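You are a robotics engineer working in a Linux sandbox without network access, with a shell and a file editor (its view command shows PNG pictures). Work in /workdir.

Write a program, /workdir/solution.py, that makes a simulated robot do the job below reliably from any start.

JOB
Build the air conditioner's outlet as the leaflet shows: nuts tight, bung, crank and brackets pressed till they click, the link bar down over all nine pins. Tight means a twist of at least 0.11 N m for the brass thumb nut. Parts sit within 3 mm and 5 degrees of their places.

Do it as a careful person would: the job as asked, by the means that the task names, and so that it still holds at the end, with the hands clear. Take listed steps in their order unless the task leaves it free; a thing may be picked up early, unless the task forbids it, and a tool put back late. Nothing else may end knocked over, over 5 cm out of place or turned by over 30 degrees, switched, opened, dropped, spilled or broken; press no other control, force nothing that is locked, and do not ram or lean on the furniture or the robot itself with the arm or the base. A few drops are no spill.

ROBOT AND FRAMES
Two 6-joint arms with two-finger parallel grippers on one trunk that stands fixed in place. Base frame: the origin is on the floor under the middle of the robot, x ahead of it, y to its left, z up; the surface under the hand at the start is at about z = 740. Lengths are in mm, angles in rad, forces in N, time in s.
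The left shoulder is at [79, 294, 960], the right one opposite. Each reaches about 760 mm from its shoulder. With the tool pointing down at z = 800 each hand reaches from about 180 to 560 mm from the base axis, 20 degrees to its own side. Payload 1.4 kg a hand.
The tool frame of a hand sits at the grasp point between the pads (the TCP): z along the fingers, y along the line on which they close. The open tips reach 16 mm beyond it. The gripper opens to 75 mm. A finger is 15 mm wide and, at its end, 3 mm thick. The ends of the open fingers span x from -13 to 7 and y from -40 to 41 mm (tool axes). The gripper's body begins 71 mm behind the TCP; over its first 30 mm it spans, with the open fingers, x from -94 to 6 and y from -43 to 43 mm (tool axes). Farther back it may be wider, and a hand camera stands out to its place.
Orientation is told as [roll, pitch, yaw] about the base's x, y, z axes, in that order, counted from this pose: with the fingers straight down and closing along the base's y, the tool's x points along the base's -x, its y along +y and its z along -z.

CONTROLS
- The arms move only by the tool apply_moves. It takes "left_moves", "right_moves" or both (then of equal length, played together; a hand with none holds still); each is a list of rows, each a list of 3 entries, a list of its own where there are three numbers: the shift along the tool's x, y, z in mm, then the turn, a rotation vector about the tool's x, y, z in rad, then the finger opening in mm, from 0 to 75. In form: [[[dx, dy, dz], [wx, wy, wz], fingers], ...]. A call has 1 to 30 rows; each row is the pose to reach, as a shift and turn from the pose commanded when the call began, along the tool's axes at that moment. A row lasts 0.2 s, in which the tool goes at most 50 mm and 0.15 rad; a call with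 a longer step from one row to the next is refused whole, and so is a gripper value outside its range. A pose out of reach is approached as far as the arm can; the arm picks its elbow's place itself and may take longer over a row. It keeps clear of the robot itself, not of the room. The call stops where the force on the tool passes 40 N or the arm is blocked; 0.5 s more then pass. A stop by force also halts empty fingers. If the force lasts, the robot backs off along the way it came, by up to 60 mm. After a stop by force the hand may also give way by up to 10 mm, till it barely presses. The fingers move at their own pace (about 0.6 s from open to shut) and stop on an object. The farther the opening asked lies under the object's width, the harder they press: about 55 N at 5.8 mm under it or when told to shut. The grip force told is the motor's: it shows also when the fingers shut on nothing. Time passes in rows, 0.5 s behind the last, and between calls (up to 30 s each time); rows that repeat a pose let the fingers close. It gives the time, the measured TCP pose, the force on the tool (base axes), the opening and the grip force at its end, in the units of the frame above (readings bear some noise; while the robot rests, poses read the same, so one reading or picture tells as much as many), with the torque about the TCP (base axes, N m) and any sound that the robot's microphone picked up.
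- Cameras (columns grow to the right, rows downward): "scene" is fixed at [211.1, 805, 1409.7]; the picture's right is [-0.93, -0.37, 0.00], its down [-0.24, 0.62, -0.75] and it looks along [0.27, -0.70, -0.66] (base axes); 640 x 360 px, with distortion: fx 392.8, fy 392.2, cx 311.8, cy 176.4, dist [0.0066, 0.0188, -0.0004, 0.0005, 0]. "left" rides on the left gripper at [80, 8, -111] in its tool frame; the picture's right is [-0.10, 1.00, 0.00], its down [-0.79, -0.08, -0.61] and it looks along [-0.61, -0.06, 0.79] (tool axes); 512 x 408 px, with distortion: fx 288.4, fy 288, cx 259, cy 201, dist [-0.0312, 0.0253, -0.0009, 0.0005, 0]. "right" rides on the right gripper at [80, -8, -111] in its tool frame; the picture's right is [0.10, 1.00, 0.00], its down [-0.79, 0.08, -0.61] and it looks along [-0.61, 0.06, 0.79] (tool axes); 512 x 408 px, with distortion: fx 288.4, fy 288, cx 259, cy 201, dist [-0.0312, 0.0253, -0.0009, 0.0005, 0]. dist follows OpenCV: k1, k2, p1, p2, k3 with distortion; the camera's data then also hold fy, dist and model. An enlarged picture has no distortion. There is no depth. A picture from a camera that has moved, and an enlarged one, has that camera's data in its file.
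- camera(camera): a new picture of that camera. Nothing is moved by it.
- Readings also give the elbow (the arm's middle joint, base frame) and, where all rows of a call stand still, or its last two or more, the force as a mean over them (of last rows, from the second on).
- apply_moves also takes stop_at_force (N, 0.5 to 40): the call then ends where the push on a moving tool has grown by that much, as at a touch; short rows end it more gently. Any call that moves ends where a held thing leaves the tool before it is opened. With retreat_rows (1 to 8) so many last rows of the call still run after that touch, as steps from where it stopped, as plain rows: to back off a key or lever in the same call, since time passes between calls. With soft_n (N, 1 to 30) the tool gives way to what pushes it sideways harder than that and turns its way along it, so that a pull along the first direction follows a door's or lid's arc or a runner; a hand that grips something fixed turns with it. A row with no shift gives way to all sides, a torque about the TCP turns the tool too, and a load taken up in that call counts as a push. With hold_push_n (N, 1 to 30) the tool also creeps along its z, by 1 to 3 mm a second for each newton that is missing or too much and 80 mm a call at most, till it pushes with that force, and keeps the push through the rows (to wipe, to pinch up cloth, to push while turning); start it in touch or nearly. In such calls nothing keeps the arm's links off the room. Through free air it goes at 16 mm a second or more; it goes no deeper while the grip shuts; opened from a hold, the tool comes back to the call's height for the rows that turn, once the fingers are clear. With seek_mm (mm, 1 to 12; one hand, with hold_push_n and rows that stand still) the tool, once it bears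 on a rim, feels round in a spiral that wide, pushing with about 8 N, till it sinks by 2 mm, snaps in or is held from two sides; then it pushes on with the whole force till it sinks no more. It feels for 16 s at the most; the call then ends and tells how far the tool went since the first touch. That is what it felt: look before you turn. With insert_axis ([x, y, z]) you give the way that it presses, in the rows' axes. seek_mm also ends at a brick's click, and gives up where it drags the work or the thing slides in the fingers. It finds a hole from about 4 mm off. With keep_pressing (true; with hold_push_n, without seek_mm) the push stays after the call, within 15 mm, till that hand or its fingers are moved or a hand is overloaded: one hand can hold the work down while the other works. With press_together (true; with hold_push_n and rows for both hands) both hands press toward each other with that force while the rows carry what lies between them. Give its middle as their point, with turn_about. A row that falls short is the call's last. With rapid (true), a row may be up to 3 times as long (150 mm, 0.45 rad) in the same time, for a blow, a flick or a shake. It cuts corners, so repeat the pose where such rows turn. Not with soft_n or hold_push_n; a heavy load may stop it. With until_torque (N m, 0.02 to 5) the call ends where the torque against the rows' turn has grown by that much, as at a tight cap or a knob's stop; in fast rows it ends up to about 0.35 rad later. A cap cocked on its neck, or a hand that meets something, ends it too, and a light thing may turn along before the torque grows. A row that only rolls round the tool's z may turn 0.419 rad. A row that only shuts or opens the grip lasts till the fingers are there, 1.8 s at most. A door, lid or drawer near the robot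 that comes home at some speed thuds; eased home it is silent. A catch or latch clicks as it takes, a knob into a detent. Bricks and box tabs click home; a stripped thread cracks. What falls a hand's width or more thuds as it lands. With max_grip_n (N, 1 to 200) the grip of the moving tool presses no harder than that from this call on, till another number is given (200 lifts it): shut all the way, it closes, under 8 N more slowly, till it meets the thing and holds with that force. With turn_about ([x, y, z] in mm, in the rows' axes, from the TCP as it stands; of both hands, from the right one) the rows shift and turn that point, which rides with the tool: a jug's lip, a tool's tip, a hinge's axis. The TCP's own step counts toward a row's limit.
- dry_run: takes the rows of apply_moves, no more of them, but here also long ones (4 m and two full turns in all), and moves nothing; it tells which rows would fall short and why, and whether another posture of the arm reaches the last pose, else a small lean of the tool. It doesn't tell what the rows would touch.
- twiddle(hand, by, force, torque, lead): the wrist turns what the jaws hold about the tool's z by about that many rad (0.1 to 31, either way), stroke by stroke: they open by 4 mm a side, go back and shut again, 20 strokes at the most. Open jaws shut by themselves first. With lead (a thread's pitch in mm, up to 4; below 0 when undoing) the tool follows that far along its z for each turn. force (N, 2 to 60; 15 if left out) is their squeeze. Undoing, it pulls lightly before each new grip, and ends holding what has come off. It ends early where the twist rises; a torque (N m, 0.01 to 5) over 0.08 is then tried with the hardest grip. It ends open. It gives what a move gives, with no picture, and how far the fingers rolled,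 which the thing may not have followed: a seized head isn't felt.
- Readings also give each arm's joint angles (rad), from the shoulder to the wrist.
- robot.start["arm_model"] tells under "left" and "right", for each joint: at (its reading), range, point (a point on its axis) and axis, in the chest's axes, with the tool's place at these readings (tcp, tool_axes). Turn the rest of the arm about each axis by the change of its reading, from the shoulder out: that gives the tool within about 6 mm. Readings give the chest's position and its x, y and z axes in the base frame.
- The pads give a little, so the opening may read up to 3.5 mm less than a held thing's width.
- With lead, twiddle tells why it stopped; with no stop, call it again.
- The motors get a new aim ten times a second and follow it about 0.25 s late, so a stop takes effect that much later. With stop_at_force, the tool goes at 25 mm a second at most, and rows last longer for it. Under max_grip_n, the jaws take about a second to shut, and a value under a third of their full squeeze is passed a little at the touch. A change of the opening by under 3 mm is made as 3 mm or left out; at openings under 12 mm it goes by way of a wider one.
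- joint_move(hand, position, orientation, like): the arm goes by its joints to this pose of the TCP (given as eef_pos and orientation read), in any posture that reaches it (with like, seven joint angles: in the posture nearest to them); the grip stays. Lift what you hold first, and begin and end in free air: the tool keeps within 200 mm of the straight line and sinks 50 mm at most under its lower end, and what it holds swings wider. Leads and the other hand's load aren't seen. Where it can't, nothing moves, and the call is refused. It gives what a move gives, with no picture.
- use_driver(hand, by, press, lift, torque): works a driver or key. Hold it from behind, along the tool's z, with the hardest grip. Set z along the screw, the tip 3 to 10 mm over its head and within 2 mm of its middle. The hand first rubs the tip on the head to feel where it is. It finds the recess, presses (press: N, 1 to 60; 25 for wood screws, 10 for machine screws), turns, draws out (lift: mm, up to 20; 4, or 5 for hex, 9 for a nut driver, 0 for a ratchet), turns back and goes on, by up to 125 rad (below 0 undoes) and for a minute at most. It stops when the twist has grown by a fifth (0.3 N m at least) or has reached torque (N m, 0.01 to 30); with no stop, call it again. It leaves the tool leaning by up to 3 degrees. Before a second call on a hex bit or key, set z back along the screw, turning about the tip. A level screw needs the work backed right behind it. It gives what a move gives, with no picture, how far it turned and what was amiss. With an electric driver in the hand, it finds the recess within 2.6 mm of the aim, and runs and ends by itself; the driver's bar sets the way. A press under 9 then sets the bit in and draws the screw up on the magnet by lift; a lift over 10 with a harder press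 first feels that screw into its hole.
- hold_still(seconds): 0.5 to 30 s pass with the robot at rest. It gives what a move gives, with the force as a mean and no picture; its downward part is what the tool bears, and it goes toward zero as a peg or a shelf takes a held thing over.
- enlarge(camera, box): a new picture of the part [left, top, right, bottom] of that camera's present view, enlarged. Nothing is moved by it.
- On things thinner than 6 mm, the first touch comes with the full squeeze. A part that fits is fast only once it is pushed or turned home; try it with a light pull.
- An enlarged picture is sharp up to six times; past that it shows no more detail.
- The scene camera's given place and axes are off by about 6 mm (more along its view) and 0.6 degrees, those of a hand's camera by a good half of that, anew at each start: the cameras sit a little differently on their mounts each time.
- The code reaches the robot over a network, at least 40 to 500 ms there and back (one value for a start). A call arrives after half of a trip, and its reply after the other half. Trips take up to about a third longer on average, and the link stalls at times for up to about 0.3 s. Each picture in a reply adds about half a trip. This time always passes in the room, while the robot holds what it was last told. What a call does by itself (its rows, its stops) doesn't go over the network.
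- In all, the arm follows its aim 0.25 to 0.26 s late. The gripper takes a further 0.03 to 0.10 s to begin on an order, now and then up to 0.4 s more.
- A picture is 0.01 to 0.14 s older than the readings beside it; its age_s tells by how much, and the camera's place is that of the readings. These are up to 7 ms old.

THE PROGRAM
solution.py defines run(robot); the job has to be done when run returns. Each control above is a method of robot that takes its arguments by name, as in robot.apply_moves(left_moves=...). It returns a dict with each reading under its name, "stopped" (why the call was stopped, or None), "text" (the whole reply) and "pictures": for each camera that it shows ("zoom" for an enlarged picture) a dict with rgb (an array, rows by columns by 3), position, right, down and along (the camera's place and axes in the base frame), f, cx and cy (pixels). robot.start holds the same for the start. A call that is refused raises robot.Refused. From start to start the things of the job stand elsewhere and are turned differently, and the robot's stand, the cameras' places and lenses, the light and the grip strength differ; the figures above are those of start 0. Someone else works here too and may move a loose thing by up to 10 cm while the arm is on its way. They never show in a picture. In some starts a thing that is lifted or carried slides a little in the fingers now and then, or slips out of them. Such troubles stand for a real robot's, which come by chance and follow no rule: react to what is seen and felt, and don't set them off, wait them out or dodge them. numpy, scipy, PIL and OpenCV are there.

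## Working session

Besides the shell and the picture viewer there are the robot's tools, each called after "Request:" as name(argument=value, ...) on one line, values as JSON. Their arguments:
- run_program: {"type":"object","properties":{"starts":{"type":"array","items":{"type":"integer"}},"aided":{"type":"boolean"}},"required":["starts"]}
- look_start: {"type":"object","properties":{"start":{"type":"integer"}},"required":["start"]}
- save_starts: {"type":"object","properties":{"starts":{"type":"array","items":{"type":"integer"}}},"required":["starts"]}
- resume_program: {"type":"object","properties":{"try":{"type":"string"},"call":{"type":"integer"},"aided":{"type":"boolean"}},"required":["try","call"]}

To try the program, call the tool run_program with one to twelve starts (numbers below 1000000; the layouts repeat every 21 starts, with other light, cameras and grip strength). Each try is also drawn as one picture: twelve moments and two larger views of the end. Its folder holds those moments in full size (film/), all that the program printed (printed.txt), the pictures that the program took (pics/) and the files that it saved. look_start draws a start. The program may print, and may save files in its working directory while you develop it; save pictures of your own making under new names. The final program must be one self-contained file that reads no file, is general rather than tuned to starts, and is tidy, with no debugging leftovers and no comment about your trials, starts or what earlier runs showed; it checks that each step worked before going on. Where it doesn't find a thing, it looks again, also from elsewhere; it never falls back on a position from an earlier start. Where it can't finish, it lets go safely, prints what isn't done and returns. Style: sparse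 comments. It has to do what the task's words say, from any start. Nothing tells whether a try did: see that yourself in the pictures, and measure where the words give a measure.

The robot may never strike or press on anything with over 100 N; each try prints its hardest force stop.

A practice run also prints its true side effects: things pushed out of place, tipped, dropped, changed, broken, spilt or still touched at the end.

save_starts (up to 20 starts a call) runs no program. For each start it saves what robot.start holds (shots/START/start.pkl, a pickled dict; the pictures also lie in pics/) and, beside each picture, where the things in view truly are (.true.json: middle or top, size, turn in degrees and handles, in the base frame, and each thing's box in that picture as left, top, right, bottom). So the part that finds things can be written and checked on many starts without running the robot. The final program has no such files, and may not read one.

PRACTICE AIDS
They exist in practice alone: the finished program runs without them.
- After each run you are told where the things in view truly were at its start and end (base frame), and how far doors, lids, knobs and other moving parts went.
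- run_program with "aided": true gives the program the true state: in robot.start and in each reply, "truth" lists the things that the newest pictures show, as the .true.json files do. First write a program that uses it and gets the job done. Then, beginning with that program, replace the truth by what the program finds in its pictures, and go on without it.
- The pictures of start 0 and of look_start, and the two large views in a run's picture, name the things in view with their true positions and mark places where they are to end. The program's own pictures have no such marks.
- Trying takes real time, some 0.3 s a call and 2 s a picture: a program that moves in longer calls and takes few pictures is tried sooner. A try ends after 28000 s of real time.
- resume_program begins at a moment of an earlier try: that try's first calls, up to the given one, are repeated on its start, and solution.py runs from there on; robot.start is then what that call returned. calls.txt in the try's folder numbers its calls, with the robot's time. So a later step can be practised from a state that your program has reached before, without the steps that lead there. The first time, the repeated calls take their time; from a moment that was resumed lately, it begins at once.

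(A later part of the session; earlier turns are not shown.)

```bash
cd /workdir; cat src/plan.py
```

```text
# ---------------------------------------------------------------- room for the gripper

def skin(rings, step):
    """Points on the sides of a solid."""
    pts = []
    for a, b in zip(rings, rings[1:]):
        for t in np.linspace(0, 1, int(np.linalg.norm(b - a, axis=1).max() / step) + 2):
            ring = a + (b - a) * t
            for p, q in zip(ring, np.roll(ring, -1, 0)):
                pts += list(np.linspace(p, q, int(np.linalg.norm(q - p) / step) + 1, endpoint=False))
    return np.array(pts)


def gripper_cloud():
    """Points on the shut gripper, the side that each opens to, and the grade of berth that it needs."""
    groups = [(skin(s, (4, 7, 12)[i % 3]), 1 - 2 * (i // 3), i % 3) for i, s in enumerate(finger_solids(0))]
    bulk = [block(-96, 8, -46, 46, -92, -52), block(-96, 8, -1, 1, -53, -52), block(-75, -13, -30, 30, -195, -92),
            [level(oblong(62, 86, -22, 22), -103), level(oblong(66, 98, -22, 22), -122), level(oblong(40, 80, -22, 22), -150)],
            block(0, 60, -8, 8, -128, -116)]
    groups += [(skin(s, 15), 0, 2) for s in bulk]
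    return (np.vstack([g[0] for g in groups]).astype(np.float32),
            *(np.concatenate([np.full(len(g[0]), g[k]) for g in groups]) for k in (1, 2)))


CLOUD, CLOUD_SIDE, CLOUD_GRADE = gripper_cloud()
BERTHS = ((1, 0.8), (3, 2.5), (6, 7), (14, 22), (26, 28))


class Relief:
    """The height of what stands at each place, grown by each berth (sideways, upwards)."""

    def __init__(self, things, low=(-100, -760), high=(1020, 820), floor=TABLE, extra=None):
        self.low = vec(*low)
        self.height = np.full(tuple(np.subtract(high, low)), floor, np.float32)
        for shape, T, grow in things:
            for rings, (normals, offsets) in zip(shape.solids, shape.hulls):
                normals = normals @ T[:3, :3].T
                self.add(apply(T, np.vstack(rings)), normals, offsets + normals @ T[:3, 3], grow)
            if shape is PARTS_BLOCK.shape:
                i, j = self.cells(apply(T, (*MOTOR_HOLE, 0)))
                cv2.circle(self.height, (int(j), int(i)), 14, TABLE + 4, -1)
        if extra is not None:
            self.height = np.maximum(self.height, extra(self))
        grown, maps, last = self.height, [], 0
        for aside, above in BERTHS:
            grown, last = cv2.dilate(grown, disc(aside - last)), aside
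            maps.append(grown + above)
        self.maps = np.array(maps)

    def add(self, corners, normals, offsets, grow):
        at = np.clip(np.floor(corners[:, :2].min(0) - self.low - grow - 1), 0, None).astype(int)
        to = np.clip(np.ceil(corners[:, :2].max(0) - self.low + grow + 2), 0, None).astype(int)
        part = self.height[at[0]:to[0], at[1]:to[1]]
        if part.size:
            mask = np.zeros(part.shape, np.uint8)
            cv2.fillConvexPoly(mask, cv2.convexHull(np.int32((corners[:, :2] - self.low - at)[:, ::-1] * 16)), 1, shift=4)
            top, roofs = np.full(part.shape, -1e4, np.float32), normals[:, 2] > 0.3
            planes = (offsets[roofs] - (np.argwhere(mask) + self.low + at) @ normals[roofs, :2].T) / normals[roofs, 2]
            top[mask > 0] = planes.min(1, initial=corners[:, 2].max())
            np.maximum(part, cv2.dilate(top, disc(grow)), part)

    def cells(self, pts):
        i = np.clip((pts[..., :2] - (self.low - 0.5).astype(np.float32)).astype(np.int32), 0, np.array(self.height.shape) - 1)
        return i[..., 0], i[..., 1]

    def over(self, pts, grade):
        """How far the lowest of the points lies over its berth."""
        return (pts[..., 2] - self.maps[(grade,) + self.cells(pts)]).min(-1)

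    def room(self, Ts, openings, more=0, least=0):
        """The same for the gripper at each of the tool poses."""
        out = np.zeros(len(Ts))
        grade = np.clip(CLOUD_GRADE + more, least, len(BERTHS) - 1)
        for i in range(0, len(Ts), 500):
            T = Ts[i:i + 500].astype(np.float32)
            half = (np.broadcast_to(openings, len(Ts))[i:i + 500, None, None] * CLOUD_SIDE[:, None] / 2).astype(np.float32)
            out[i:i + 500] = self.over(CLOUD @ T[:, :3, :3].transpose(0, 2, 1) + T[:, None, :3, 3] + half * T[:, None, :3, 1], grade)
        return out


# ---------------------------------------------------------------- grips

ALL_ROUND = range(0, 180, 15)
STANDING, LYING = np.eye(4), rot_y(math.pi / 2)
PADS = (((0, 0, 8.5), 0.0), ((1, 0, 12.5), 0.3), ((3, 0, 14), 0.8))
# Where a part can be held: the point between the pads, about how wide it is there,
# the headings of the closing line in the given axes, and a cost.
HOLDS = {
    BUNG: [((0, 0, 13.5), 17, STANDING, [90], 0), ((0, 0, 15), 17, STANDING, [90], 0.3)],
    NUT: [((0, 0, 9.8), 19.8, STANDING, [90], 0)],
    MOTOR: [((0, 0, z), 28.2, STANDING, range(60, 121, 10), c) for z, c in ((11, 0), (15.5, 0.6))] +
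           [((0, 0, 27.5), 5, STANDING, ALL_ROUND, 2)],
    CRANK: [((0, 0, z), 13, STANDING, (0, 30, 60, 84, 96, 120, 150), 0) for z in (13, 17, 21, 29)] + [((0, 0, 17.5), 35, LYING, [0], 2)] +
           [((x, 7.55, 32), 28.1, STANDING, [90], 1.2 + abs(x) / 3) for x in (-1, 0, 1)],
    BRACKET: [((x, 0, z), 30, STANDING, [90], abs(x) / 5) for x in (-2, 0, 2) for z in (19, 28)] +
             [((0, y, z), 11.8, STANDING, [0], c) for y, z, c in ((0, 18, 0), (10, 28, 0.5), (-10, 28, 0.5))] +
             [((x, y * s, z), w, LYING, [90 + a * s for a in angles], 2) for x in (-1.5, 1.5) for s in (1, -1)
              for y, z, w, angles in ((0, 22.6, 38.5, (30, 40)), (2.6, 18.2, 41.5, (53, 63)), (7, 17.5, 35, (90,)))],
    VANE: [((0, y, z), 2.5, STANDING, [0], abs(y) / 30) for y, z in ((2, 46), (-3, 42), (-8, 40), (-13, 38))] +
          [((0, 17, 61), 4.4, STANDING, ALL_ROUND, 1.2), ((0, -1.7, 34), 46.2, STANDING, [90], 2.5)],
    BAR: [((x, 0, z), w, STANDING, [a], c + abs(x) / 45) for x in (-111.5, -31.5, 48.5)
          for z, w, a, c in ((6, 13.9, 90, 0), (9, 23.4, 0, 0.6), (10, 23.4, 0, 1))],
    LOUVRE: [((x, 0, 1), 42, STANDING, [90], abs(x) / 40) for x in range(-100, 101, 5)]}
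SPARES = (14.0, 9.0, 6.0, 4.5)
NUT_OPENING = 29.0
# How far over its seat a part may be when the fingers open.
LEFT_AT = {BUNG: -1.5, MOTOR: 1.5, NUT: 5.0, CRANK: -1.0, VANE: 1.0, BAR: 1.0, BRACKET: -1.5, LOUVRE: 1.0}


class Grips:
    """Every way to hold a kind of part, as tool poses in the part's axes."""

    def __init__(self, kind):
        self.kind, self._clear = kind, {}
        rows = []
        for centre, nominal, axes, headings, cost in HOLDS[kind]:
            pts = kind.shape.points[np.linalg.norm(kind.shape.points - centre, axis=1) < 130]
            for yaw in [a - 90 + flip for a in headings for flip in (0, 180)[:2 if kind.turn == 360 else 1]]:
                for pitch in sorted({*range(-180, 180, 10), -135, -45, 45, 135}) if kind in SMALL else range(-50, 51, 5):
                    for pad, extra in PADS:
                        G = pose(centre) @ axes @ aimed((0, 0, 0), yaw, pitch) @ pose(-vec(*pad))
                        local = apply(inv(G), pts)
                        low, high = self.shut(local[np.abs(local[:, 1]) < nominal / 2 + 25])
                        if abs(high - low - nominal) < 1.2:
                            G = G @ shift(y=(low + high) / 2)
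                            span = 2 * np.abs(local[:, 1] - (low + high) / 2).max()
                            rows.append((G, high - low, span, apply(G, pad), cost + extra))
        self.G, self.width, self.span, self.centre, self.cost = map(np.array, zip(*rows))

    @staticmethod
    def shut(pts):
        """Where the two pads meet these points, if they do so well inside their rims and nothing else is met."""
        x, y, z = pts.T
        depth = (-54, -33, -11.4, 16)
        rim = np.minimum(np.minimum(16 - z, 7 - x), (x - np.interp(z, depth, (-96, -49, -26, -5.5))) * 0.8)
        pad = (rim > 1.2) & (z > -11)
        if not pad.any():
            return 0, 0
        low, high = y[pad].min(), y[pad].max()
        out = np.maximum(low - y, y - high)
        met = (rim > -0.6) & (z > -95) & (out > np.interp(z, (-50, -49, -33, -11.4), (-99, 3, 2, 0.5)))
        return (0, 0) if met.any() else (low, high)

    def clear(self, T):
        """For each grip, the width that the fingers must open past to come down over the part at T; inf if none will do."""
        key = tuple(np.round(T[2, :3], 2))
        if key not in self._clear:
            R = pose(R=T[:3, :3])
            Ts, clear = R @ self.G, np.full(len(self.G), np.inf)
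            own = Relief([(self.kind.shape, R, 0)], (-240, -240), (240, 240), -1000)
            for widths in (self.width, self.span):
                k = np.flatnonzero((Ts[:, 2, 2] < -0.3) & (np.abs(Ts[:, 2, 1]) < 0.3) & (clear == np.inf) & (widths < 62))
                k = k[own.room(Ts[k], widths[k] + SPARES[2]) > 0]
                clear[k] = widths[k]
            self._clear[key] = clear
        return self._clear[key]


def upright(kind, T):
    """A round part's pose, spun so that its x leans up as far as it can."""
    return T @ rot_z(math.atan2(T[2, 1], T[2, 0])) if kind.turn == 0 and abs(T[2, 2]) < 0.95 else T


def likenesses(kind):
    return [rot_z(a * DEG) for a in range(0, 360, kind.turn or 15)]


Site = collections.namedtuple('Site', 'T anchor entry cost')
Leg = collections.namedtuple('Leg', 'hand G width centre site onto cost first_clear last_clear index')


class Planner:
    """Finds grips, places to change the grip at, and ways through the air."""

    def __init__(self, scene):
        self.scene, self.belief, self.grips, self.shunned = scene, scene.belief, {}, []
        feet = Shape([rod(64, 800, 1400, root(hand)[:2]) for hand in SIDE], step=500)
        self.body = Relief([(BEAM, np.eye(4), 0), (feet, np.eye(4), 0)], high=(200, 820), floor=0)

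    def relief(self, but=None):
        things = [(BEAM, np.eye(4), 0)]
        for t in sorted(self.scene.standing(but), key=lambda t: t.kind not in BOARDS):
            known = t.seat is not None or t in self.belief.things
            things.append((t.kind.shape, t.T, 8 if t.kind is LEAFLET else 0 if known else 4))
        return Relief(things, extra=self.strange)

    def spread(self, relief, grid):
        """A map on the scene's coarse grid, brought to the relief's."""
        M = np.array([[CELL, 0, GRID_Y[0] - relief.low[1]], [0, CELL, GRID_X[0] - relief.low[0]]])
        return cv2.warpAffine(grid.astype(np.uint8), M, relief.height.shape[::-1]) > 0

    def strange(self, relief):
        """Things that are no part of the job are given a hand's width."""
        return TABLE + np.float32(45) * self.spread(relief, self.scene.strange)

    def postures(self, hand, Ts):
        x = self.belief.x[self.belief.part(hand)]
        return joints(hand, inv(about(root(hand), x[Belief.ROOT])) @ Ts) - x[:6]

    def reach(self, hand, Ts, rise=45):
        return np.minimum(slack(self.postures(hand, Ts)), slack(self.postures(hand, raised(Ts, rise))))

    def allowed(self, hand, Ts, openings):
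        """Whether the robot, which goes by its own readings, takes these poses to be clear of its body."""
        ok = Ts[:, 0, 3] > 340
        k = np.flatnonzero(~ok)
        if len(k):
            read = np.array([forward(hand, q) for q in self.postures(hand, Ts[k])])
            ok[k] = self.body.room(read, np.broadcast_to(openings, len(Ts))[k], least=2) > 0
        return ok

    def price(self, relief, hand, Ts, widths, clears, weight=1.0):
        """What it costs to hold something with each of these tool poses; inf where it can't be done."""
        ease = self.reach(hand, Ts)
        cost = weight * (np.arccos(np.clip(-Ts[:, 2, 2], -1, 1)) / 0.75) ** 2 + 8 * np.maximum(0.16 - ease, 0)
        cost[ease < 0.045] = np.inf
        for openings, more, fine in ((clears + SPARES[3], 0, np.inf), (widths, 0, np.inf), (clears + SPARES[2], 0, 1.0),
                                     (clears + SPARES[0], 0, 0.5), (clears + SPARES[1], 1, 0.7)):
            k = np.flatnonzero(cost < np.inf)
            cost[k[relief.room(Ts[k], openings[k], more) < 0]] += fine
        k = np.flatnonzero(cost < np.inf)
        cost[k[~self.allowed(hand, Ts[k], clears[k] + SPARES[0])]] = np.inf
        return cost

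    def prices(self, relief, kind, T, only=None, weight=1.0):
        """For each hand and grip, the price with the part at T and which likeness of it has that."""
        grips, like = self.grips[kind], np.array(likenesses(kind))
        cost = np.full((len(SIDE), len(grips.G), len(like)), np.inf)
        clears = np.array([grips.clear(T @ S) for S in like]).T
        for h, hand in enumerate(SIDE):
            g, s = np.nonzero((clears < np.inf) & (True if only is None else only[h][:, None]))
            if len(g) and shoulder_distance(hand, T[:3, 3]) < 800:
                cost[h, g, s] = self.price(relief, hand, T @ like[s] @ grips.G[g], grips.width[g], clears[g, s], weight)
        return cost.min(2), cost.argmin(2)

    def possible(self, arm, T):
        """Whether the tool can go there with what it holds."""
        return self.reach(arm.hand, T[None], 20)[0] > 0.005 and self.relief().room(T[None], arm.grip_width)[0] > -3.5

    def opening(self, thing, T, clear):
        """How wide the fingers may open around the part with the tool at T."""
        relief = self.relief(thing)
        return min(clear + next((s for s in SPARES if relief.room(T[None], clear + s)[0] > 0), SPARES[-1]), 75)

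    def way(self, arm, goal, opening):
        """Postures that lead up, across and down to the goal."""
        relief, hand, widest = self.relief(), arm.hand, max(opening, arm.width)

        def room(Ts):
            over = relief.room(Ts, widest, 4)
            if arm.held:
                load = apply(arm.held.T, arm.held.kind.shape.points[::5])
                over = np.minimum(over, relief.over(load @ Ts[:, :3, :3].transpose(0, 2, 1) + Ts[:, None, :3, 3], 4))
            return over

        def within(q):
            return np.clip(q, Q_LOW + 0.035, Q_HIGH - 0.035)

        ends = np.array([arm.pose(), goal])
        up, down = ([within(joints(hand, arm.aim(raised(T, rise)))) for rise in np.linspace(0, need, math.ceil(need / 25) + 1)]
                    for T, need in zip(ends, np.clip(-room(ends), 0, 150)))
        best = None
        for back, out in ((0, 0), (0.1, 0), (0, 0.25), (0.2, 0), (0.1, 0.45), (0.35, 0), (0.3, 0.45), (0.5, 0)):
            across = within(np.linspace(up[-1], down[-1], 24) - vec(0, back, out, -out / 2, 0, 0))
            read = np.array([forward(hand, q) for q in across])
            true = read @ np.array([self.belief.error(hand, q) for q in across])
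            worst = min(room(true).min() + 8, self.body.room(read, widest, least=2).min())
            if slack(across).min() > -0.01 and (best is None or worst > best[0]):
                best = worst, list(across[[0, -1]]) * bool(back + out)
                if worst > 0:
                    break
        return up[1:] + (best[1] if best else []) + down[::-1]

    def vantages(self, hand, p):
        """Tool poses from which the camera has a close, free view of p, the best first."""
        relief, eye = self.relief(), self.belief.mount(hand)[:3, 3]
        rows = [(aimed(p, yaw, pitch) @ pose(-vec(*spot)), cost + abs(pitch - 15) / 40)
                for spot, cost in (((15, 0, 70), 0), ((20, 0, 130), 0.7), ((60, 0, 200), 1.8))
                for yaw in range(-180, 180, 20) for pitch in range(-20, 61, 10)]
        Ts, cost = map(np.array, zip(*rows))
        q = self.postures(hand, Ts)
        cost += 0.25 * np.abs(q[:, 5]) + 8 * np.maximum(0.2 - slack(q), 0)
        ok = slack(q) > 0.08
        ok[ok] = relief.room(Ts[ok], 75, 3) > 0
        ok[ok] = self.allowed(hand, Ts[ok], 85)
        rays = p + ((Ts[:, :3, :3] @ eye + Ts[:, :3, 3]) - p)[:, None] * np.linspace(0.2, 1, 25)[:, None]
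        cost += 2 * (relief.over(rays, 3) < -22)
        return Ts[ok][np.argsort(cost[ok])]

    def touch(self, thing, point, opening):
        """The hand and the most upright tool pose that put the fingertips on the point."""
        relief = self.relief(thing)
        yaws = range(-180, 180, 15) if not opening else [heading(thing.T) / DEG + a for a in (0, 180)]
        Ts = np.array([aimed(point, yaw, pitch) @ shift(-1 - pitch / 12, 0, -16) for yaw in yaws for pitch in range(-30, 51, 5)])
        cost = [self.price(relief, hand, Ts, *np.full((2, len(Ts)), opening)) for hand in SIDE]
        h, i = np.unravel_index(np.argmin(cost), np.shape(cost))
        return (list(SIDE)[h], Ts[i]) if cost[h][i] < np.inf else (None, None)

    def stroke(self, nut, centre):
        """The hand, pitch, pad point and the two yaws of the longest clockwise stroke about centre."""
        relief, yaws, best = self.relief(nut), np.arange(-360, 360, 5), (0, None)
        for hand in [h for h in SIDE if shoulder_distance(h, centre) < 760]:
            for pitch in range(0, 51, 5):
                for pad, extra in PADS:
                    Ts = np.array([aimed(centre, yaw, pitch) @ pose(-vec(*pad)) for yaw in yaws[:72]])
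                    ok = self.reach(hand, Ts, 25) > 0.07
                    ok[ok] = relief.room(Ts[ok], NUT_OPENING) > 0
                    edges = np.flatnonzero(np.diff(np.concatenate([[0], ok, ok, [0]]))).reshape(-1, 2)
                    for first, end in edges:
                        worth = min(yaws[end - 1] - yaws[first], 180) - 1.5 * pitch - 30 * extra + 200
                        if worth > best[0] and end - first > 5:
                            middle, half = (yaws[end - 1] + yaws[first]) / 2, min(yaws[end - 1] - yaws[first], 180) / 2
                            best = worth, (hand, pitch, vec(*pad), middle + half, middle - half)
        return best[1]

    def clearings(self, relief, radius):
        """Flat, free spots before each arm and between them."""
        height = relief.height
        edge = cv2.dilate(height, disc(1)) > cv2.erode(height, disc(1)) + 0.3
        fit_for = self.spread(relief, self.scene.bare) & (height == TABLE)
        for thing in self.scene.things:
            if thing.kind in BOARDS:
                fit_for |= np.abs(height - thing.T[2, 3] - BOARDS[thing.kind]) < 0.4
                for x, y, r, _ in HOLLOWS.get(thing.kind, ()):
                    i, j = relief.cells(apply(thing.T, (x, y, 0)))
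                    edge[i - r:i + r, j - r:j + r] = True
        free = cv2.distanceTransform((fit_for & ~edge).astype(np.uint8), cv2.DIST_L2, 3)
        away = cv2.distanceTransform((height < TABLE + 24).astype(np.uint8), cv2.DIST_L2, 3)
        cells = np.argwhere((free > radius)[::4, ::4]) * 4
        worth = np.minimum(free, radius + 15)[tuple(cells.T)] + 0.5 * np.minimum(away, 110)[tuple(cells.T)]
        spots = []
        for wish in [(x, y * s) for x, y in ((330, 300), (450, 300), (330, 70), (450, 70)) for s in (1, -1)] * bool(len(cells)):
            i, j = cells[(worth - 0.4 * np.linalg.norm(cells + relief.low - wish, axis=1)).argmax()]
            spot = vec(*(relief.low + (i, j)), height[i, j])
            spots += [spot] * all(np.linalg.norm(spot - s) > 40 for s in spots)
        return spots

    def sites(self, relief, thing, spare_seats):
        """Where the part could be set down to be taken anew."""
        kind, sites = thing.kind, []
        yaws = [rot_z(a * DEG) for a in range(0, 360, 30)]
        if kind is VANE:
            holes = [(b, shift(x, y, 5)) for b in self.scene.all(VANE_BLOCK) for x, y in VANE_NESTS]
            for anchor, at in holes + [(self.scene.base, seat) for seat in spare_seats]:
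                sites += [Site(at @ yaw, anchor, 10, 0.5) for yaw in yaws]
        if kind is BRACKET:
            sites += [Site(shift(115, y, 4.7) @ rot_z(math.pi / 2), b, 10.3, 0.3) for b in self.scene.all(PARTS_BLOCK) for y in (-25, 25)]
        rests = kind.rests[:{CRANK: 3, BRACKET: 2, MOTOR: 1, BUNG: 2, NUT: 2}.get(kind, 0)]
        level = pose(R=upright(kind, thing.T)[:3, :3])
        if kind in SMALL and level[2, 2] < 0.7 and all(np.linalg.norm(level[2, :3] - r[2, :3]) > 0.15 for r in rests):
            rests = rests + [kind.set_down(level)]
        for spot in self.clearings(relief, 0.6 * kind.radius + 4) if rests else ():
            for rest in rests:
                stands = rest[2, 2] > 0.7
                fee = 3 if not stands and not kind.turn else 2 if stands and kind is BRACKET else 0.5
                sites += [Site(pose(spot) @ yaw @ rest, None, 0, fee)
                          for yaw in yaws[:(kind.turn // 30 or 1) if stands else None]]
        pts = kind.shape.points[::3]
        return [s for s in sites for p in [apply(self.world(s), pts)]
                if relief.over(p[p[:, 2] > p[:, 2].min() + s.entry + 3.5], 1) > 0]

    def home(self, thing):
        """The site at which the part lies now."""
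        board = next((t for t, inside in self.scene.beneath(thing.middle()) if inside > 0), None)
        if board is None or board.kind is RACK:
            return Site(thing.T, None, 0, 0)
        depth = TABLE + BOARDS[board.kind] - apply(thing.T, thing.kind.shape.corners)[:, 2].min()
        return Site(inv(board.T) @ thing.T, board, depth * (depth > 5 and thing.T[2, 2] > 0.98), 0)

    @staticmethod
    def world(site):
        return site.T if site.anchor is None else site.anchor.T @ site.T

    def shun(self, leg):
        """A grip that has failed, and those much like it, cost more from now on."""
        self.shunned.append(leg.index)

    def leg(self, thing, goal, spare_seats=(), detours=True):
        """The first pick and place of the cheapest way to bring the part to the goal."""
        kind, relief = thing.kind, self.relief(thing)
        if kind not in self.grips:
            self.grips[kind] = Grips(kind)
        grips, like = self.grips[kind], likenesses(kind)
        now, end = upright(kind, thing.T), self.world(goal)
        first, first_like = self.prices(relief, kind, now)
        last, last_like = self.prices(relief, kind, raised(end, LEFT_AT[kind]), weight=4.0 if kind in CLICKING else 2.0)
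        last += 2 * grips.cost * (kind in CLICKING)
        carry = grips.cost + 2.5 + np.zeros((len(SIDE), 1))
        for h, g in self.shunned:
            carry[h] += 0.8 * (np.abs(grips.G - grips.G[g])[:, :3, :3].max((1, 2)) < 0.1)
        total, sites, there = [first + carry + last], [goal], [last_like]
        if total[0].min() > 9 and detours and first.min() < np.inf and last.min() < np.inf:
            between = self.sites(relief, thing, spare_seats)
            for only in (np.isfinite(first) | np.isfinite(last), None):
                if between and min(t.min() for t in total) > (9 if only is not None else 18):
                    cost, which = map(np.array, zip(*[self.prices(relief, kind, self.world(s), only) for s in between]))
                    fee = np.array([s.cost + sum(gap(self.world(s), T)[0] for T in (now, end)) / 700 for s in between])[:, None, None]
                    onward = (cost + carry + last).min((1, 2), keepdims=True) + fee
                    for _ in range(2 * (only is None)):
                        onward = np.minimum(onward, (cost + carry + (cost + onward).min(0)).min((1, 2), keepdims=True) + fee)
                    total, sites, there = total + list(first + carry + cost + onward), sites + between, there + list(which)
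        s, h, g = np.unravel_index(np.argmin(total), np.shape(total))
        if total[s][h, g] == np.inf:
            return None
        S, onto = inv(thing.T) @ now @ like[first_like[h, g]], like[there[s][h, g]]
        return Leg(list(SIDE)[h], S @ grips.G[g], grips.width[g], apply(S, grips.centre[g]), sites[s], onto @ inv(S),
                   total[s][h, g], grips.clear(thing.T @ S)[g], grips.clear(self.world(sites[s]) @ onto)[g], (h, g))
```

```bash
cd /workdir; cat src/scene.py
```

```text
# ---------------------------------------------------------------- finding things

GRID_X, GRID_Y, CELL = np.arange(60, 1000, 4.0), np.arange(-720, 800, 4.0), 4.0
Blob = collections.namedtuple('Blob', 'p mm patch middle known')


def colours(view, white):
    hue, sat, val = cv2.split(cv2.cvtColor((view.img / white).astype(np.float32), cv2.COLOR_RGB2HSV))
    hue = (hue + 30) % 360 - 30
    out = np.zeros(hue.shape, np.uint8)
    out[(sat < 0.1) | (sat < 0.25) & (hue > 15) & (hue < 105)] = PALE
    out[(hue >= 105) & (hue < 180) & (sat >= 0.1) & (sat < 0.4)] = MAT
    out[(val < 0.3) & (out != MAT) | (val < 0.23)] = DARK
    out[(hue > 17) & (hue < 40) & (sat > 0.3) & (val > 0.2)] = WOOD
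    for colour, lo, hi, least in ((BRASS, 34, 62, 0.6), (ORANGE, 15, 28, 0.65), (ORANGE, 15, 26, 0.55), (RED, -15, 15, 0.5),
                                  (BLUE, 200, 230, 0.45)):
        out[(hue >= lo) & (hue < hi) & (sat > least) & (val > 0.06)] = colour
    # Brass that mirrors wood is as red as wood in the shade.
    _, patch = cv2.connectedComponents(((out == BRASS) | (hue >= 27) & (hue < 34) & (sat > 0.75) & (val > 0.06)).astype(np.uint8))
    share = np.bincount(patch.ravel(), (out == BRASS).ravel()) / np.maximum(np.bincount(patch.ravel()), 1)
    out[share[patch] > 0.2] = BRASS
    return out


def plan_view(views, masks, z):
    """For each cell of the plane at height z, the share of the pictures whose mask covers it."""
    pts = np.stack(np.meshgrid(GRID_X, GRID_Y, [z], indexing='ij'), -1)[:, :, 0]
    share, weight = np.zeros((2,) + pts.shape[:2], np.float32)
    for view, mask in zip(views, masks):
        local = apply(inv(view.T), pts)
        uv = view.pixels(local)
        w = view.free(uv) * (local[..., 2] > 30) * (100 / np.linalg.norm(local, axis=2)) ** 3
        share += w * sample(mask.astype(np.float32), uv)
        weight += w
    return share / (weight + 1e-5)


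def oblongs(share, length, width, most):
    """Places and headings at which an oblong of that size stands out."""
    n = int(math.hypot(length, width) / 2 / CELL) + 7
    x, y = np.meshgrid(*[np.arange(-n, n + 1) * CELL] * 2, indexing='ij')
    yaws = np.arange(0, math.pi, min(5 * DEG, width / length))
    worth = []
    for a in yaws:
        out = np.maximum(np.abs(x * math.cos(a) + y * math.sin(a)) - length / 2,
                         np.abs(y * math.cos(a) - x * math.sin(a)) - width / 2)
        inside, ring = out < 0, (out > 4) & (out < 22)
        worth.append(cv2.filter2D(share, -1, inside / inside.sum() - ring / ring.sum(), borderType=cv2.BORDER_CONSTANT))
    which, worth = np.argmax(worth, 0), np.max(worth, 0)
    peaks = np.argwhere((worth == cv2.dilate(worth, disc(12))) & (worth > 0.25))
    peaks = sorted(map(tuple, peaks), key=lambda p: -worth[p])[:most]
    return [shift(GRID_X[i], GRID_Y[j]) @ rot_z(yaws[which[i, j]]) for i, j in peaks]


def level_pivot(kind, T):
    return pose(kind.middle, T[:3, :3].T)


class Scene:
    """What lies where, as far as the pictures have shown it."""

    def __init__(self, belief):
        self.belief, self.things, self.white, self.base = belief, [], {}, None
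        self.bare, self.strange = np.zeros((2, len(GRID_X), len(GRID_Y)), bool)
        self.outline = oblong(GRID_X[0], GRID_X[-1], GRID_Y[0], GRID_Y[-1])
        self.mistaken = []

    def all(self, kind):
        return [t for t in self.things if t.kind is kind]

    def loose(self, kind):
        return [t for t in self.all(kind) if t.seat is None and not t.held]

    def forget(self, thing):
        self.belief.forget(thing)
        if thing in self.things:
            self.things.remove(thing)

    def standing(self, but=None):
        for thing in self.things:
            if thing.seat is not None and thing is not but:
                thing.T = self.base.T @ thing.seat
        return [t for t in self.things if not t.held and t is not but]

    def paint(self, view):
        if view.colours is None:
            white = self.white.get(view.hand)
            view.colours = colours(view, np.percentile(view.img[~view.blocked], 93, axis=0) if white is None else white)
        return view.colours

    def screens(self, view, thing, T):
        """The other things that may hide some of this one."""
        found = [(BEAM, np.eye(4))] * bool(min(view.T[0, 3], T[0, 3]) < 200)
        tool = view.T @ inv(self.belief.mount(view.hand))
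        ray = apply(T, thing.kind.middle) - view.T[:3, 3]
        for other in self.standing(thing) + [t for t in [view.load] if t and t.held and t is not thing]:
            To = tool @ other.T if other.held else other.T
            d = apply(To, other.kind.middle) - view.T[:3, 3]
            beside = np.linalg.norm(d - ray * np.clip(d @ ray / (ray @ ray), 0, 1))
            if beside < other.kind.radius + thing.kind.radius and other.kind is not LEAFLET:
                found.append((other.kind.shape, To))
        return found

    def weigh(self, view, thing):
        view.T = self.belief.camera(view)
        self.paint(view)
        found = self.belief.match(view, thing, () if thing.held else self.screens(view, thing, thing.T))
        found.shown = found.amount > 8
        found.worth = found.score if found.shown and found.surprise < 60 else -1.0
        return found

    def see(self, view, thing, least=0.55, slip=None):
        """Refines the thing's pose on this picture, if it shows there about as expected or has slipped that far."""
        found = self.weigh(view, thing)
        if slip and found.worth < 0.85:
            origin = np.zeros(3) if thing.held else None
            with self.belief.trial():
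                self.belief.loosen(thing, slip, origin)
                wider = self.weigh(view, thing)
            if wider.worth > max(found.worth + 0.1, least, 0.6):
                self.belief.loosen(thing, slip, origin)
                found = wider
        found.good = found.worth >= least
        if found.good:
            self.belief.accept(view, found)
        return found

    def find_large(self, kind, views, least=0.4):
        thing = (self.all(kind) + [Thing(kind)])[0]
        masks = []
        for view in views:
            view.T = self.belief.camera(view)
            mask = (self.paint(view) == kind.colour) & self.telling(view, kind.colour)
            for other in self.standing(thing):
                if other.kind.colour == kind.colour and (other.kind is not LEAFLET or kind is not BASE):
                    mask &= ~silhouette(other.kind.shape.solids, view, other.T, 3)
            masks.append(mask)
        aloft = kind in (BAR, LOUVRE)
        rest = TABLE + 15 * aloft
        length, width = (420, 130) if kind is LEAFLET else (kind.high - kind.low)[:2]
        share = plan_view(views, masks, rest + (0 if kind is LEAFLET else min(kind.high[2], 15) / 2))
        if kind is LEAFLET:
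            share = cv2.morphologyEx(share, cv2.MORPH_CLOSE, disc(4))
        places = oblongs(share, length, width, 3)
        laid = [t.T for t in self.all(BAR) + self.all(LOUVRE)]
        if kind is RACK and laid:
            between = shift(*np.mean(laid, 0)[:2, 3]) @ rot_z(heading(laid[0]))
            places = [T for T in places if gap(T, between)[0] < 110] + [between]
        spread = (25, 25, 2, 2, 2, 4) if kind is LEAFLET else (14, 4, 5, 1.5, 1, 2) if aloft else (20, 20, 1.5, 0.5, 0.5, 4)
        best = None
        for place in places:
            for flip in range(360 // kind.turn % 2 + 1):
                T = raised(place, rest) @ rot_z(flip * math.pi) @ shift(y=-width / 2 * (kind is LEAFLET))
                if thing.T is not None and kind.turn == 360 and T[:3, 0] @ thing.T[:3, 0] < 0 and not aloft:
                    continue
                shown = sorted(views, key=lambda v: -silhouette(kind.shape.solids, v, T)[~v.blocked].sum())[:2]
                candidate, agree, amount = Thing(kind), 0.0, 0.0
                with self.belief.trial():
                    self.belief.put(candidate, T, spread, T)
                    for view in shown:
                        found = self.belief.match(view, candidate, self.screens(view, thing, T))
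                        agree, amount = agree + found.score * found.amount, amount + found.amount
                        if found.score > 0.5:
                            self.belief.accept(view, found)
                if agree / (amount + 10) > least:
                    least, best = agree / (amount + 10), candidate.T
            if least > 0.8:
                break
        if best is None:
            return None
        if aloft or kind is LEAFLET:
            self.belief.put(thing, best, (6, 4, 4, 1.5, 1, 1.5), best)
        else:
            self.belief.put(thing, shift(*best[:2, 3], TABLE) @ rot_z(heading(best)), (10, 10, 0.2, 0.05, 0.05, 2))
        if thing not in self.things:
            self.things.append(thing)
        thing.worth = least
        return thing

    def beneath(self, p):
        """The things that parts can rest on, each with how far p lies within its outline."""
        boards = [t for t in self.things if t.kind in BOARDS]
        return [(t, (t.kind.high - np.abs(apply(inv(t.T), p)))[:2].min()) for t in boards]

    def floors(self, p):
        """The heights that a part near p may rest at, each with the height of the surface around it."""
        found, covered = [], False
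        for thing, inside in self.beneath(p):
            x, y, _ = apply(inv(thing.T), p)
            top = TABLE + BOARDS[thing.kind]
            covered |= inside > 15
            if inside > -15:
                found.append((top, top))
                found += [(TABLE + z, top) for hx, hy, r, z in HOLLOWS.get(thing.kind, ())
                          if math.hypot(x - hx, y - hy) < r + 14]
        return found + [(TABLE, TABLE)] * (not covered)

    def inside(self, p):
        return cv2.pointPolygonTest(np.float32(self.outline), (float(p[0]), float(p[1])), True)

    def table(self):
        cells = np.zeros(self.bare.shape, np.uint8)
        cv2.fillConvexPoly(cells, np.int32((self.outline - (GRID_X[0], GRID_Y[0])) / CELL)[:, ::-1], 1)
        return cv2.erode(cells, disc(1)) > 0

    def telling(self, view, colour):
        """The pixels at which a part of that colour would stand out."""
        mask = ~view.blocked
        if colour in (PALE, DARK):
            p = view.on_plane(np.stack(np.meshgrid(np.arange(view.w), np.arange(view.h)), -1), TABLE)
            if colour == PALE:
                mask &= sample(np.pad(self.table(), 1).astype(np.uint8), (p[..., 1::-1] - (GRID_Y[0], GRID_X[0])) / CELL + 1) > 0
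            mask &= ~silhouette(BEAM.solids, view, np.eye(4), view.f[0] / 30)
        return mask

    def blobs(self, view, colour, but=None):
        """Patches of that colour, of a part's size, that no known thing accounts for."""
        paint, known = self.paint(view), self.telling(view, colour)
        for other in self.standing(but):
            if other.kind.colour == colour:
                known &= ~silhouette(other.kind.shape.solids, view, other.T, view.f[0] / (25 if other.kind is LEAFLET else 110))
        mask = ((paint == colour) & known).astype(np.uint8)
        if colour == PALE:
            mask = cv2.morphologyEx(mask, cv2.MORPH_OPEN, disc(1 + view.f[0] / 700))
        mask = cv2.morphologyEx(mask, cv2.MORPH_CLOSE, disc(view.f[0] / 280))
        n, index, stats, middles = cv2.connectedComponentsWithStats(mask)
        found = []
        for i in np.flatnonzero(stats[1:, 4] > 20) + 1:
            p = view.on_plane(middles[i], TABLE + (35 if colour == DARK else 10))
            mm = apply(inv(view.T), p)[2] / view.f[0]
            near = mm * view.f[0] < 650 and self.inside(p) > -20 and shoulder_distance(nearest_hand(p), p) < 780
            if near and 70 < stats[i, 4] * mm * mm < 3500 and stats[i, 2:4].max() * mm < 100:
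                away = cv2.distanceTransform((index != i).astype(np.uint8), cv2.DIST_L2, 3)
                ground = [MAT] + [t.kind.colour for t, inside in self.beneath(p) if inside > -40 and t.kind.colour != colour]
                around = (away > 3) & (away < 4 + 8 / mm) & known
                if around.any() and np.isin(paint[around], ground).mean() > 0.3:
                    found.append(Blob(p, mm, index == i, middles[i], known))
        return found

    def identify(self, view, kind, blob, thing=None):
        """The pose of such a part that best explains the patch."""
        cut, uv = view.window(blob.middle, 1.5 * kind.radius / blob.mm, 56)
        target = sample(blob.patch.astype(np.float32), uv) > 0.5
        known = view.free(uv, 0) & (sample(blob.known.astype(np.float32), uv) > 0.5)

        def centre(mask):
            return np.argwhere(mask).mean(0)[::-1] if mask.any() else vec(28, 28)

        def overlap(T, surface):
            mask = silhouette(kind.shape.solids, cut, T, floor=surface) & known
            return (mask & target).sum() / max((mask | target).sum(), 1), centre(mask)

        def guess(rest, yaw, floor, surface):
            z = floor + apply(rest, kind.middle)[2]
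            T = shift(*view.on_plane(blob.middle, z)[:2], floor) @ rot_z(yaw * DEG) @ rest
            T = pose(cut.on_plane(aim, z) - cut.on_plane(overlap(T, surface)[1], z)) @ T
            bonus = 0.1 * min(blob.mm + 0.2, 1) * (rest[2, 2] > 0.99 and kind not in (CRANK, BRACKET))
            return overlap(T, surface)[0] + bonus, bonus, T, (rest, yaw, floor, surface)

        aim = centre(target)
        guesses = [guess(rest, yaw, *floor) for rest in kind.rests
                   for floor in self.floors(view.on_plane(blob.middle, TABLE + 8 + apply(rest, kind.middle)[2]))
                   for yaw in range(0, (kind.turn or 1) if abs(rest[2, 2]) > 0.99 else 360, 20)]
        guesses.sort(key=lambda g: -g[0])
        best, tried = None, []
        screens = self.screens(view, thing or Thing(kind), guesses[0][2])
        for share, bonus, T, (rest, yaw, floor, surface) in guesses:
            if share < max(0.4, guesses[0][0] - 0.2) or len(tried) == 8:
                break
            if any(np.abs(T[:3, 1:] - other[:3, 1:]).max(0) @ (1, 1, 0.15) < 0.55 for other in tried):
                continue
            tried.append(T)
            spins = kind.turn or abs(T[2, 2]) < 0.9
            T = max((guess(rest, yaw + d * bool(spins), floor, surface) for d in (0, -7, 7)), key=lambda g: g[0])[2]
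            reaches = [r for r in (14, 9, 6, 4) if r < 3.5 / blob.mm] + [3, 2, 2]
            found = fit(kind.shape, [view], T, (3, 3, 1.5, 1.5, 1.5, 10 if spins else 0.1), level_pivot(kind, T), reaches,
                        dark=kind.dark, screens=screens)
            found.worth = overlap(found.T, surface)[0] + 0.6 * found.score + bonus
            if kind is MOTOR:
                shaft = silhouette(kind.shape.solids[-1:], view, found.T, 1)
                found.worth += 0.15 if (view.colours[shaft] == BRASS).sum() > 0.06 * shaft.sum() else -0.15
            found.rest, found.floor = rest, floor
            if best is None or found.worth > best.worth:
                best = found
        return best

    def find_small(self, views, kinds=SMALL):
        """Adds the parts that are still missing."""
        for view in views:
            view.T = self.belief.camera(view)
        for colour in sorted({k.colour for k in kinds if len(self.all(k)) < k.count}):
            patches = [(view, blob) for view in views for blob in self.blobs(view, colour)]
            finds = []
            for view, blob in sorted(patches, key=lambda vb: vb[1].mm):
                if any(f.worth > 1.3 and (silhouette(k.shape.solids, view, f.T) & blob.patch).sum() > 0.3 * blob.patch.sum()
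                       for k, f in finds):
                    continue
                for kind in (k for k in kinds if k.colour == colour and len(self.all(k)) < k.count):
                    found = self.identify(view, kind, blob)
                    if found and found.score > 0.5 and self.inside(found.T[:3, 3]) > -8:
                        found.worth -= 0.002 * max(gap(found.T, self.base.T)[0] - 520, 0)
                        finds += [(kind, found)] * bool(found.worth > 0.9)
            for kind, found in sorted(finds, key=lambda kf: -kf[1].worth):
                thing = Thing(kind, found.T)
                taken = [t.middle() for t in self.standing() if t.kind in SMALL and t.kind.colour == colour]
                taken += [p for k, p in self.mistaken if k is kind and found.worth < 1.25]
                if len(self.all(kind)) < kind.count and all(np.linalg.norm((thing.middle() - p)[:2]) > 0.8 * kind.radius + 8
                                                            for p in taken):
                    thing.worth = found.worth
                    self.things.append(thing)

    def gone(self, view, thing):
        """Whether the picture shows the thing's place without it."""
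        mask = silhouette(thing.kind.shape.solids, view, thing.T)
        whole, (u, v) = mask.sum(), view.project(thing.middle())
        if not (0 < u < view.w and 0 < v < view.h and whole > 40):
            return False
        mask &= ~view.blocked
        for shape, T in self.screens(view, thing, thing.T):
            if T[2, 3] + shape.corners[:, 2].max() > TABLE + 26:
                mask &= ~silhouette(shape.solids[1:] if shape is BASE.shape else shape.solids, view, T)
        near = silhouette(thing.kind.shape.solids, view, thing.T, view.f[0] / 30 * (thing.kind in SMALL))
        return mask.sum() > 0.7 * whole and (near & (self.paint(view) == thing.kind.colour)).sum() < 0.2 * whole

    def review(self, view):
        """Brings the scene up to date with one wide picture."""
        for board in [t for t in self.things if t.kind in (BASE, VANE_BLOCK, PARTS_BLOCK)]:
            if (silhouette(board.kind.shape.solids[:1], view, board.T) & ~view.blocked).sum() > 6000:
                self.see(view, board, 0.7)
        for thing in [t for kind in SMALL for t in self.loose(kind) if self.gone(view, t)]:
            self.forget(thing)
        self.find_small([view])

    def examine(self, view, thing):
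        """Finds out anew, from a close picture, how a small part lies."""
        kind = thing.kind
        blobs = [b for b in self.blobs(view, kind.colour, thing) if np.linalg.norm((b.p - thing.middle())[:2]) < kind.radius + 25]
        finds = [f for f in (self.identify(view, kind, b, thing) for b in blobs) if f and f.worth > 0.95]
        spin = 4 if kind.turn or abs(thing.T[2, 2]) < 0.9 else 0.1
        ways, least = [(thing.T, (6, 6, 1.5, 2, 2, 1.5 * spin), 0.0)], 0.62 if kind is MOTOR else 0.72
        if finds:
            found = max(finds, key=lambda f: f.worth - 0.01 * gap(f.T, thing.T)[0])
            turn = found.T @ inv(found.rest)
            flat = shift(*turn[:2, 3], found.floor) @ rot_z(heading(turn)) @ found.rest
            stands = found.rest[2, 2] > 0.99
            spin, least, thing.worth = 0.1 if stands and not kind.turn else 4, 0.55, found.worth
            ways = [(flat, (4, 4, 0.4, 0.4, 0.4, spin) if stands else (4, 4, 0.7, 1.5, 1.5, spin), 0.07),
                    (found.T, (4, 4, 4, 8, 8, spin), 0.0)]
        if kind is MOTOR:
            ways += [(T @ rot_z(math.pi), *rest) for T, *rest in ways]
        scores = []
        for T, spread, bonus in ways:
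            with self.belief.trial():
                self.belief.put(thing, T, spread)
                scores.append(self.see(view, thing, 0).score + bonus)
        self.belief.put(thing, *ways[np.argmax(scores)][:2])
        return self.see(view, thing, least).good

    def study(self, views):
        """Makes what it can of a set of pictures."""
        for view in views:
            if self.base is None:
                self.base = self.find_large(BASE, [view], 0.75)
                if self.base:
                    self.see(view, self.base)
        if self.base is None:
            return
        plates = {v: silhouette(BASE.shape.solids[:1], v, self.base.T) for v in views}
        for view in sorted(views, key=lambda v: -plates[v].sum()):
            view.T = self.belief.camera(view)
            plate = silhouette(BASE.shape.solids[:1], view, self.base.T) & ~view.blocked
            if plate.sum() > 2500 and self.see(view, self.base, 0.8).good and view.hand not in self.white:
                plate = silhouette(BASE.shape.solids[:1], view, self.base.T) & ~view.blocked
                self.white[view.hand] = np.percentile(view.img[plate], 70, axis=0)
            view.colours = None
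        self.bare |= plan_view(views, [self.paint(v) == MAT for v in views], TABLE) > 0.6
        cells = np.argwhere(cv2.morphologyEx(self.bare.astype(np.uint8), cv2.MORPH_OPEN, disc(3)))
        if len(cells):
            self.outline = cv2.boxPoints(cv2.minAreaRect(np.float32(cells * CELL + (GRID_X[0], GRID_Y[0]))))
        for kind in (LOUVRE, BAR, VANE_BLOCK, PARTS_BLOCK, RACK, LEAFLET):
            if not self.all(kind) and self.find_large(kind, views):
                for view in views:
                    self.see(view, self.all(kind)[0], 0.7)
        covered = plan_view(views, [~np.isin(self.paint(v), (MAT, DARK, 0)) for v in views], TABLE + 8) > 0.8
        self.find_small(views)
        covered = covered.astype(np.uint8)
        for thing in self.standing():
            cells = (apply(thing.T, thing.kind.shape.corners)[:, :2] - (GRID_X[0], GRID_Y[0])) / CELL
            hull = cv2.convexHull(np.int32(cells[:, ::-1]))
            cv2.fillConvexPoly(covered, hull, 0)
            cv2.polylines(covered, [hull], True, 0, 12)
        self.strange |= (cv2.morphologyEx(covered, cv2.MORPH_OPEN, disc(4)) > 0) & self.table()
```

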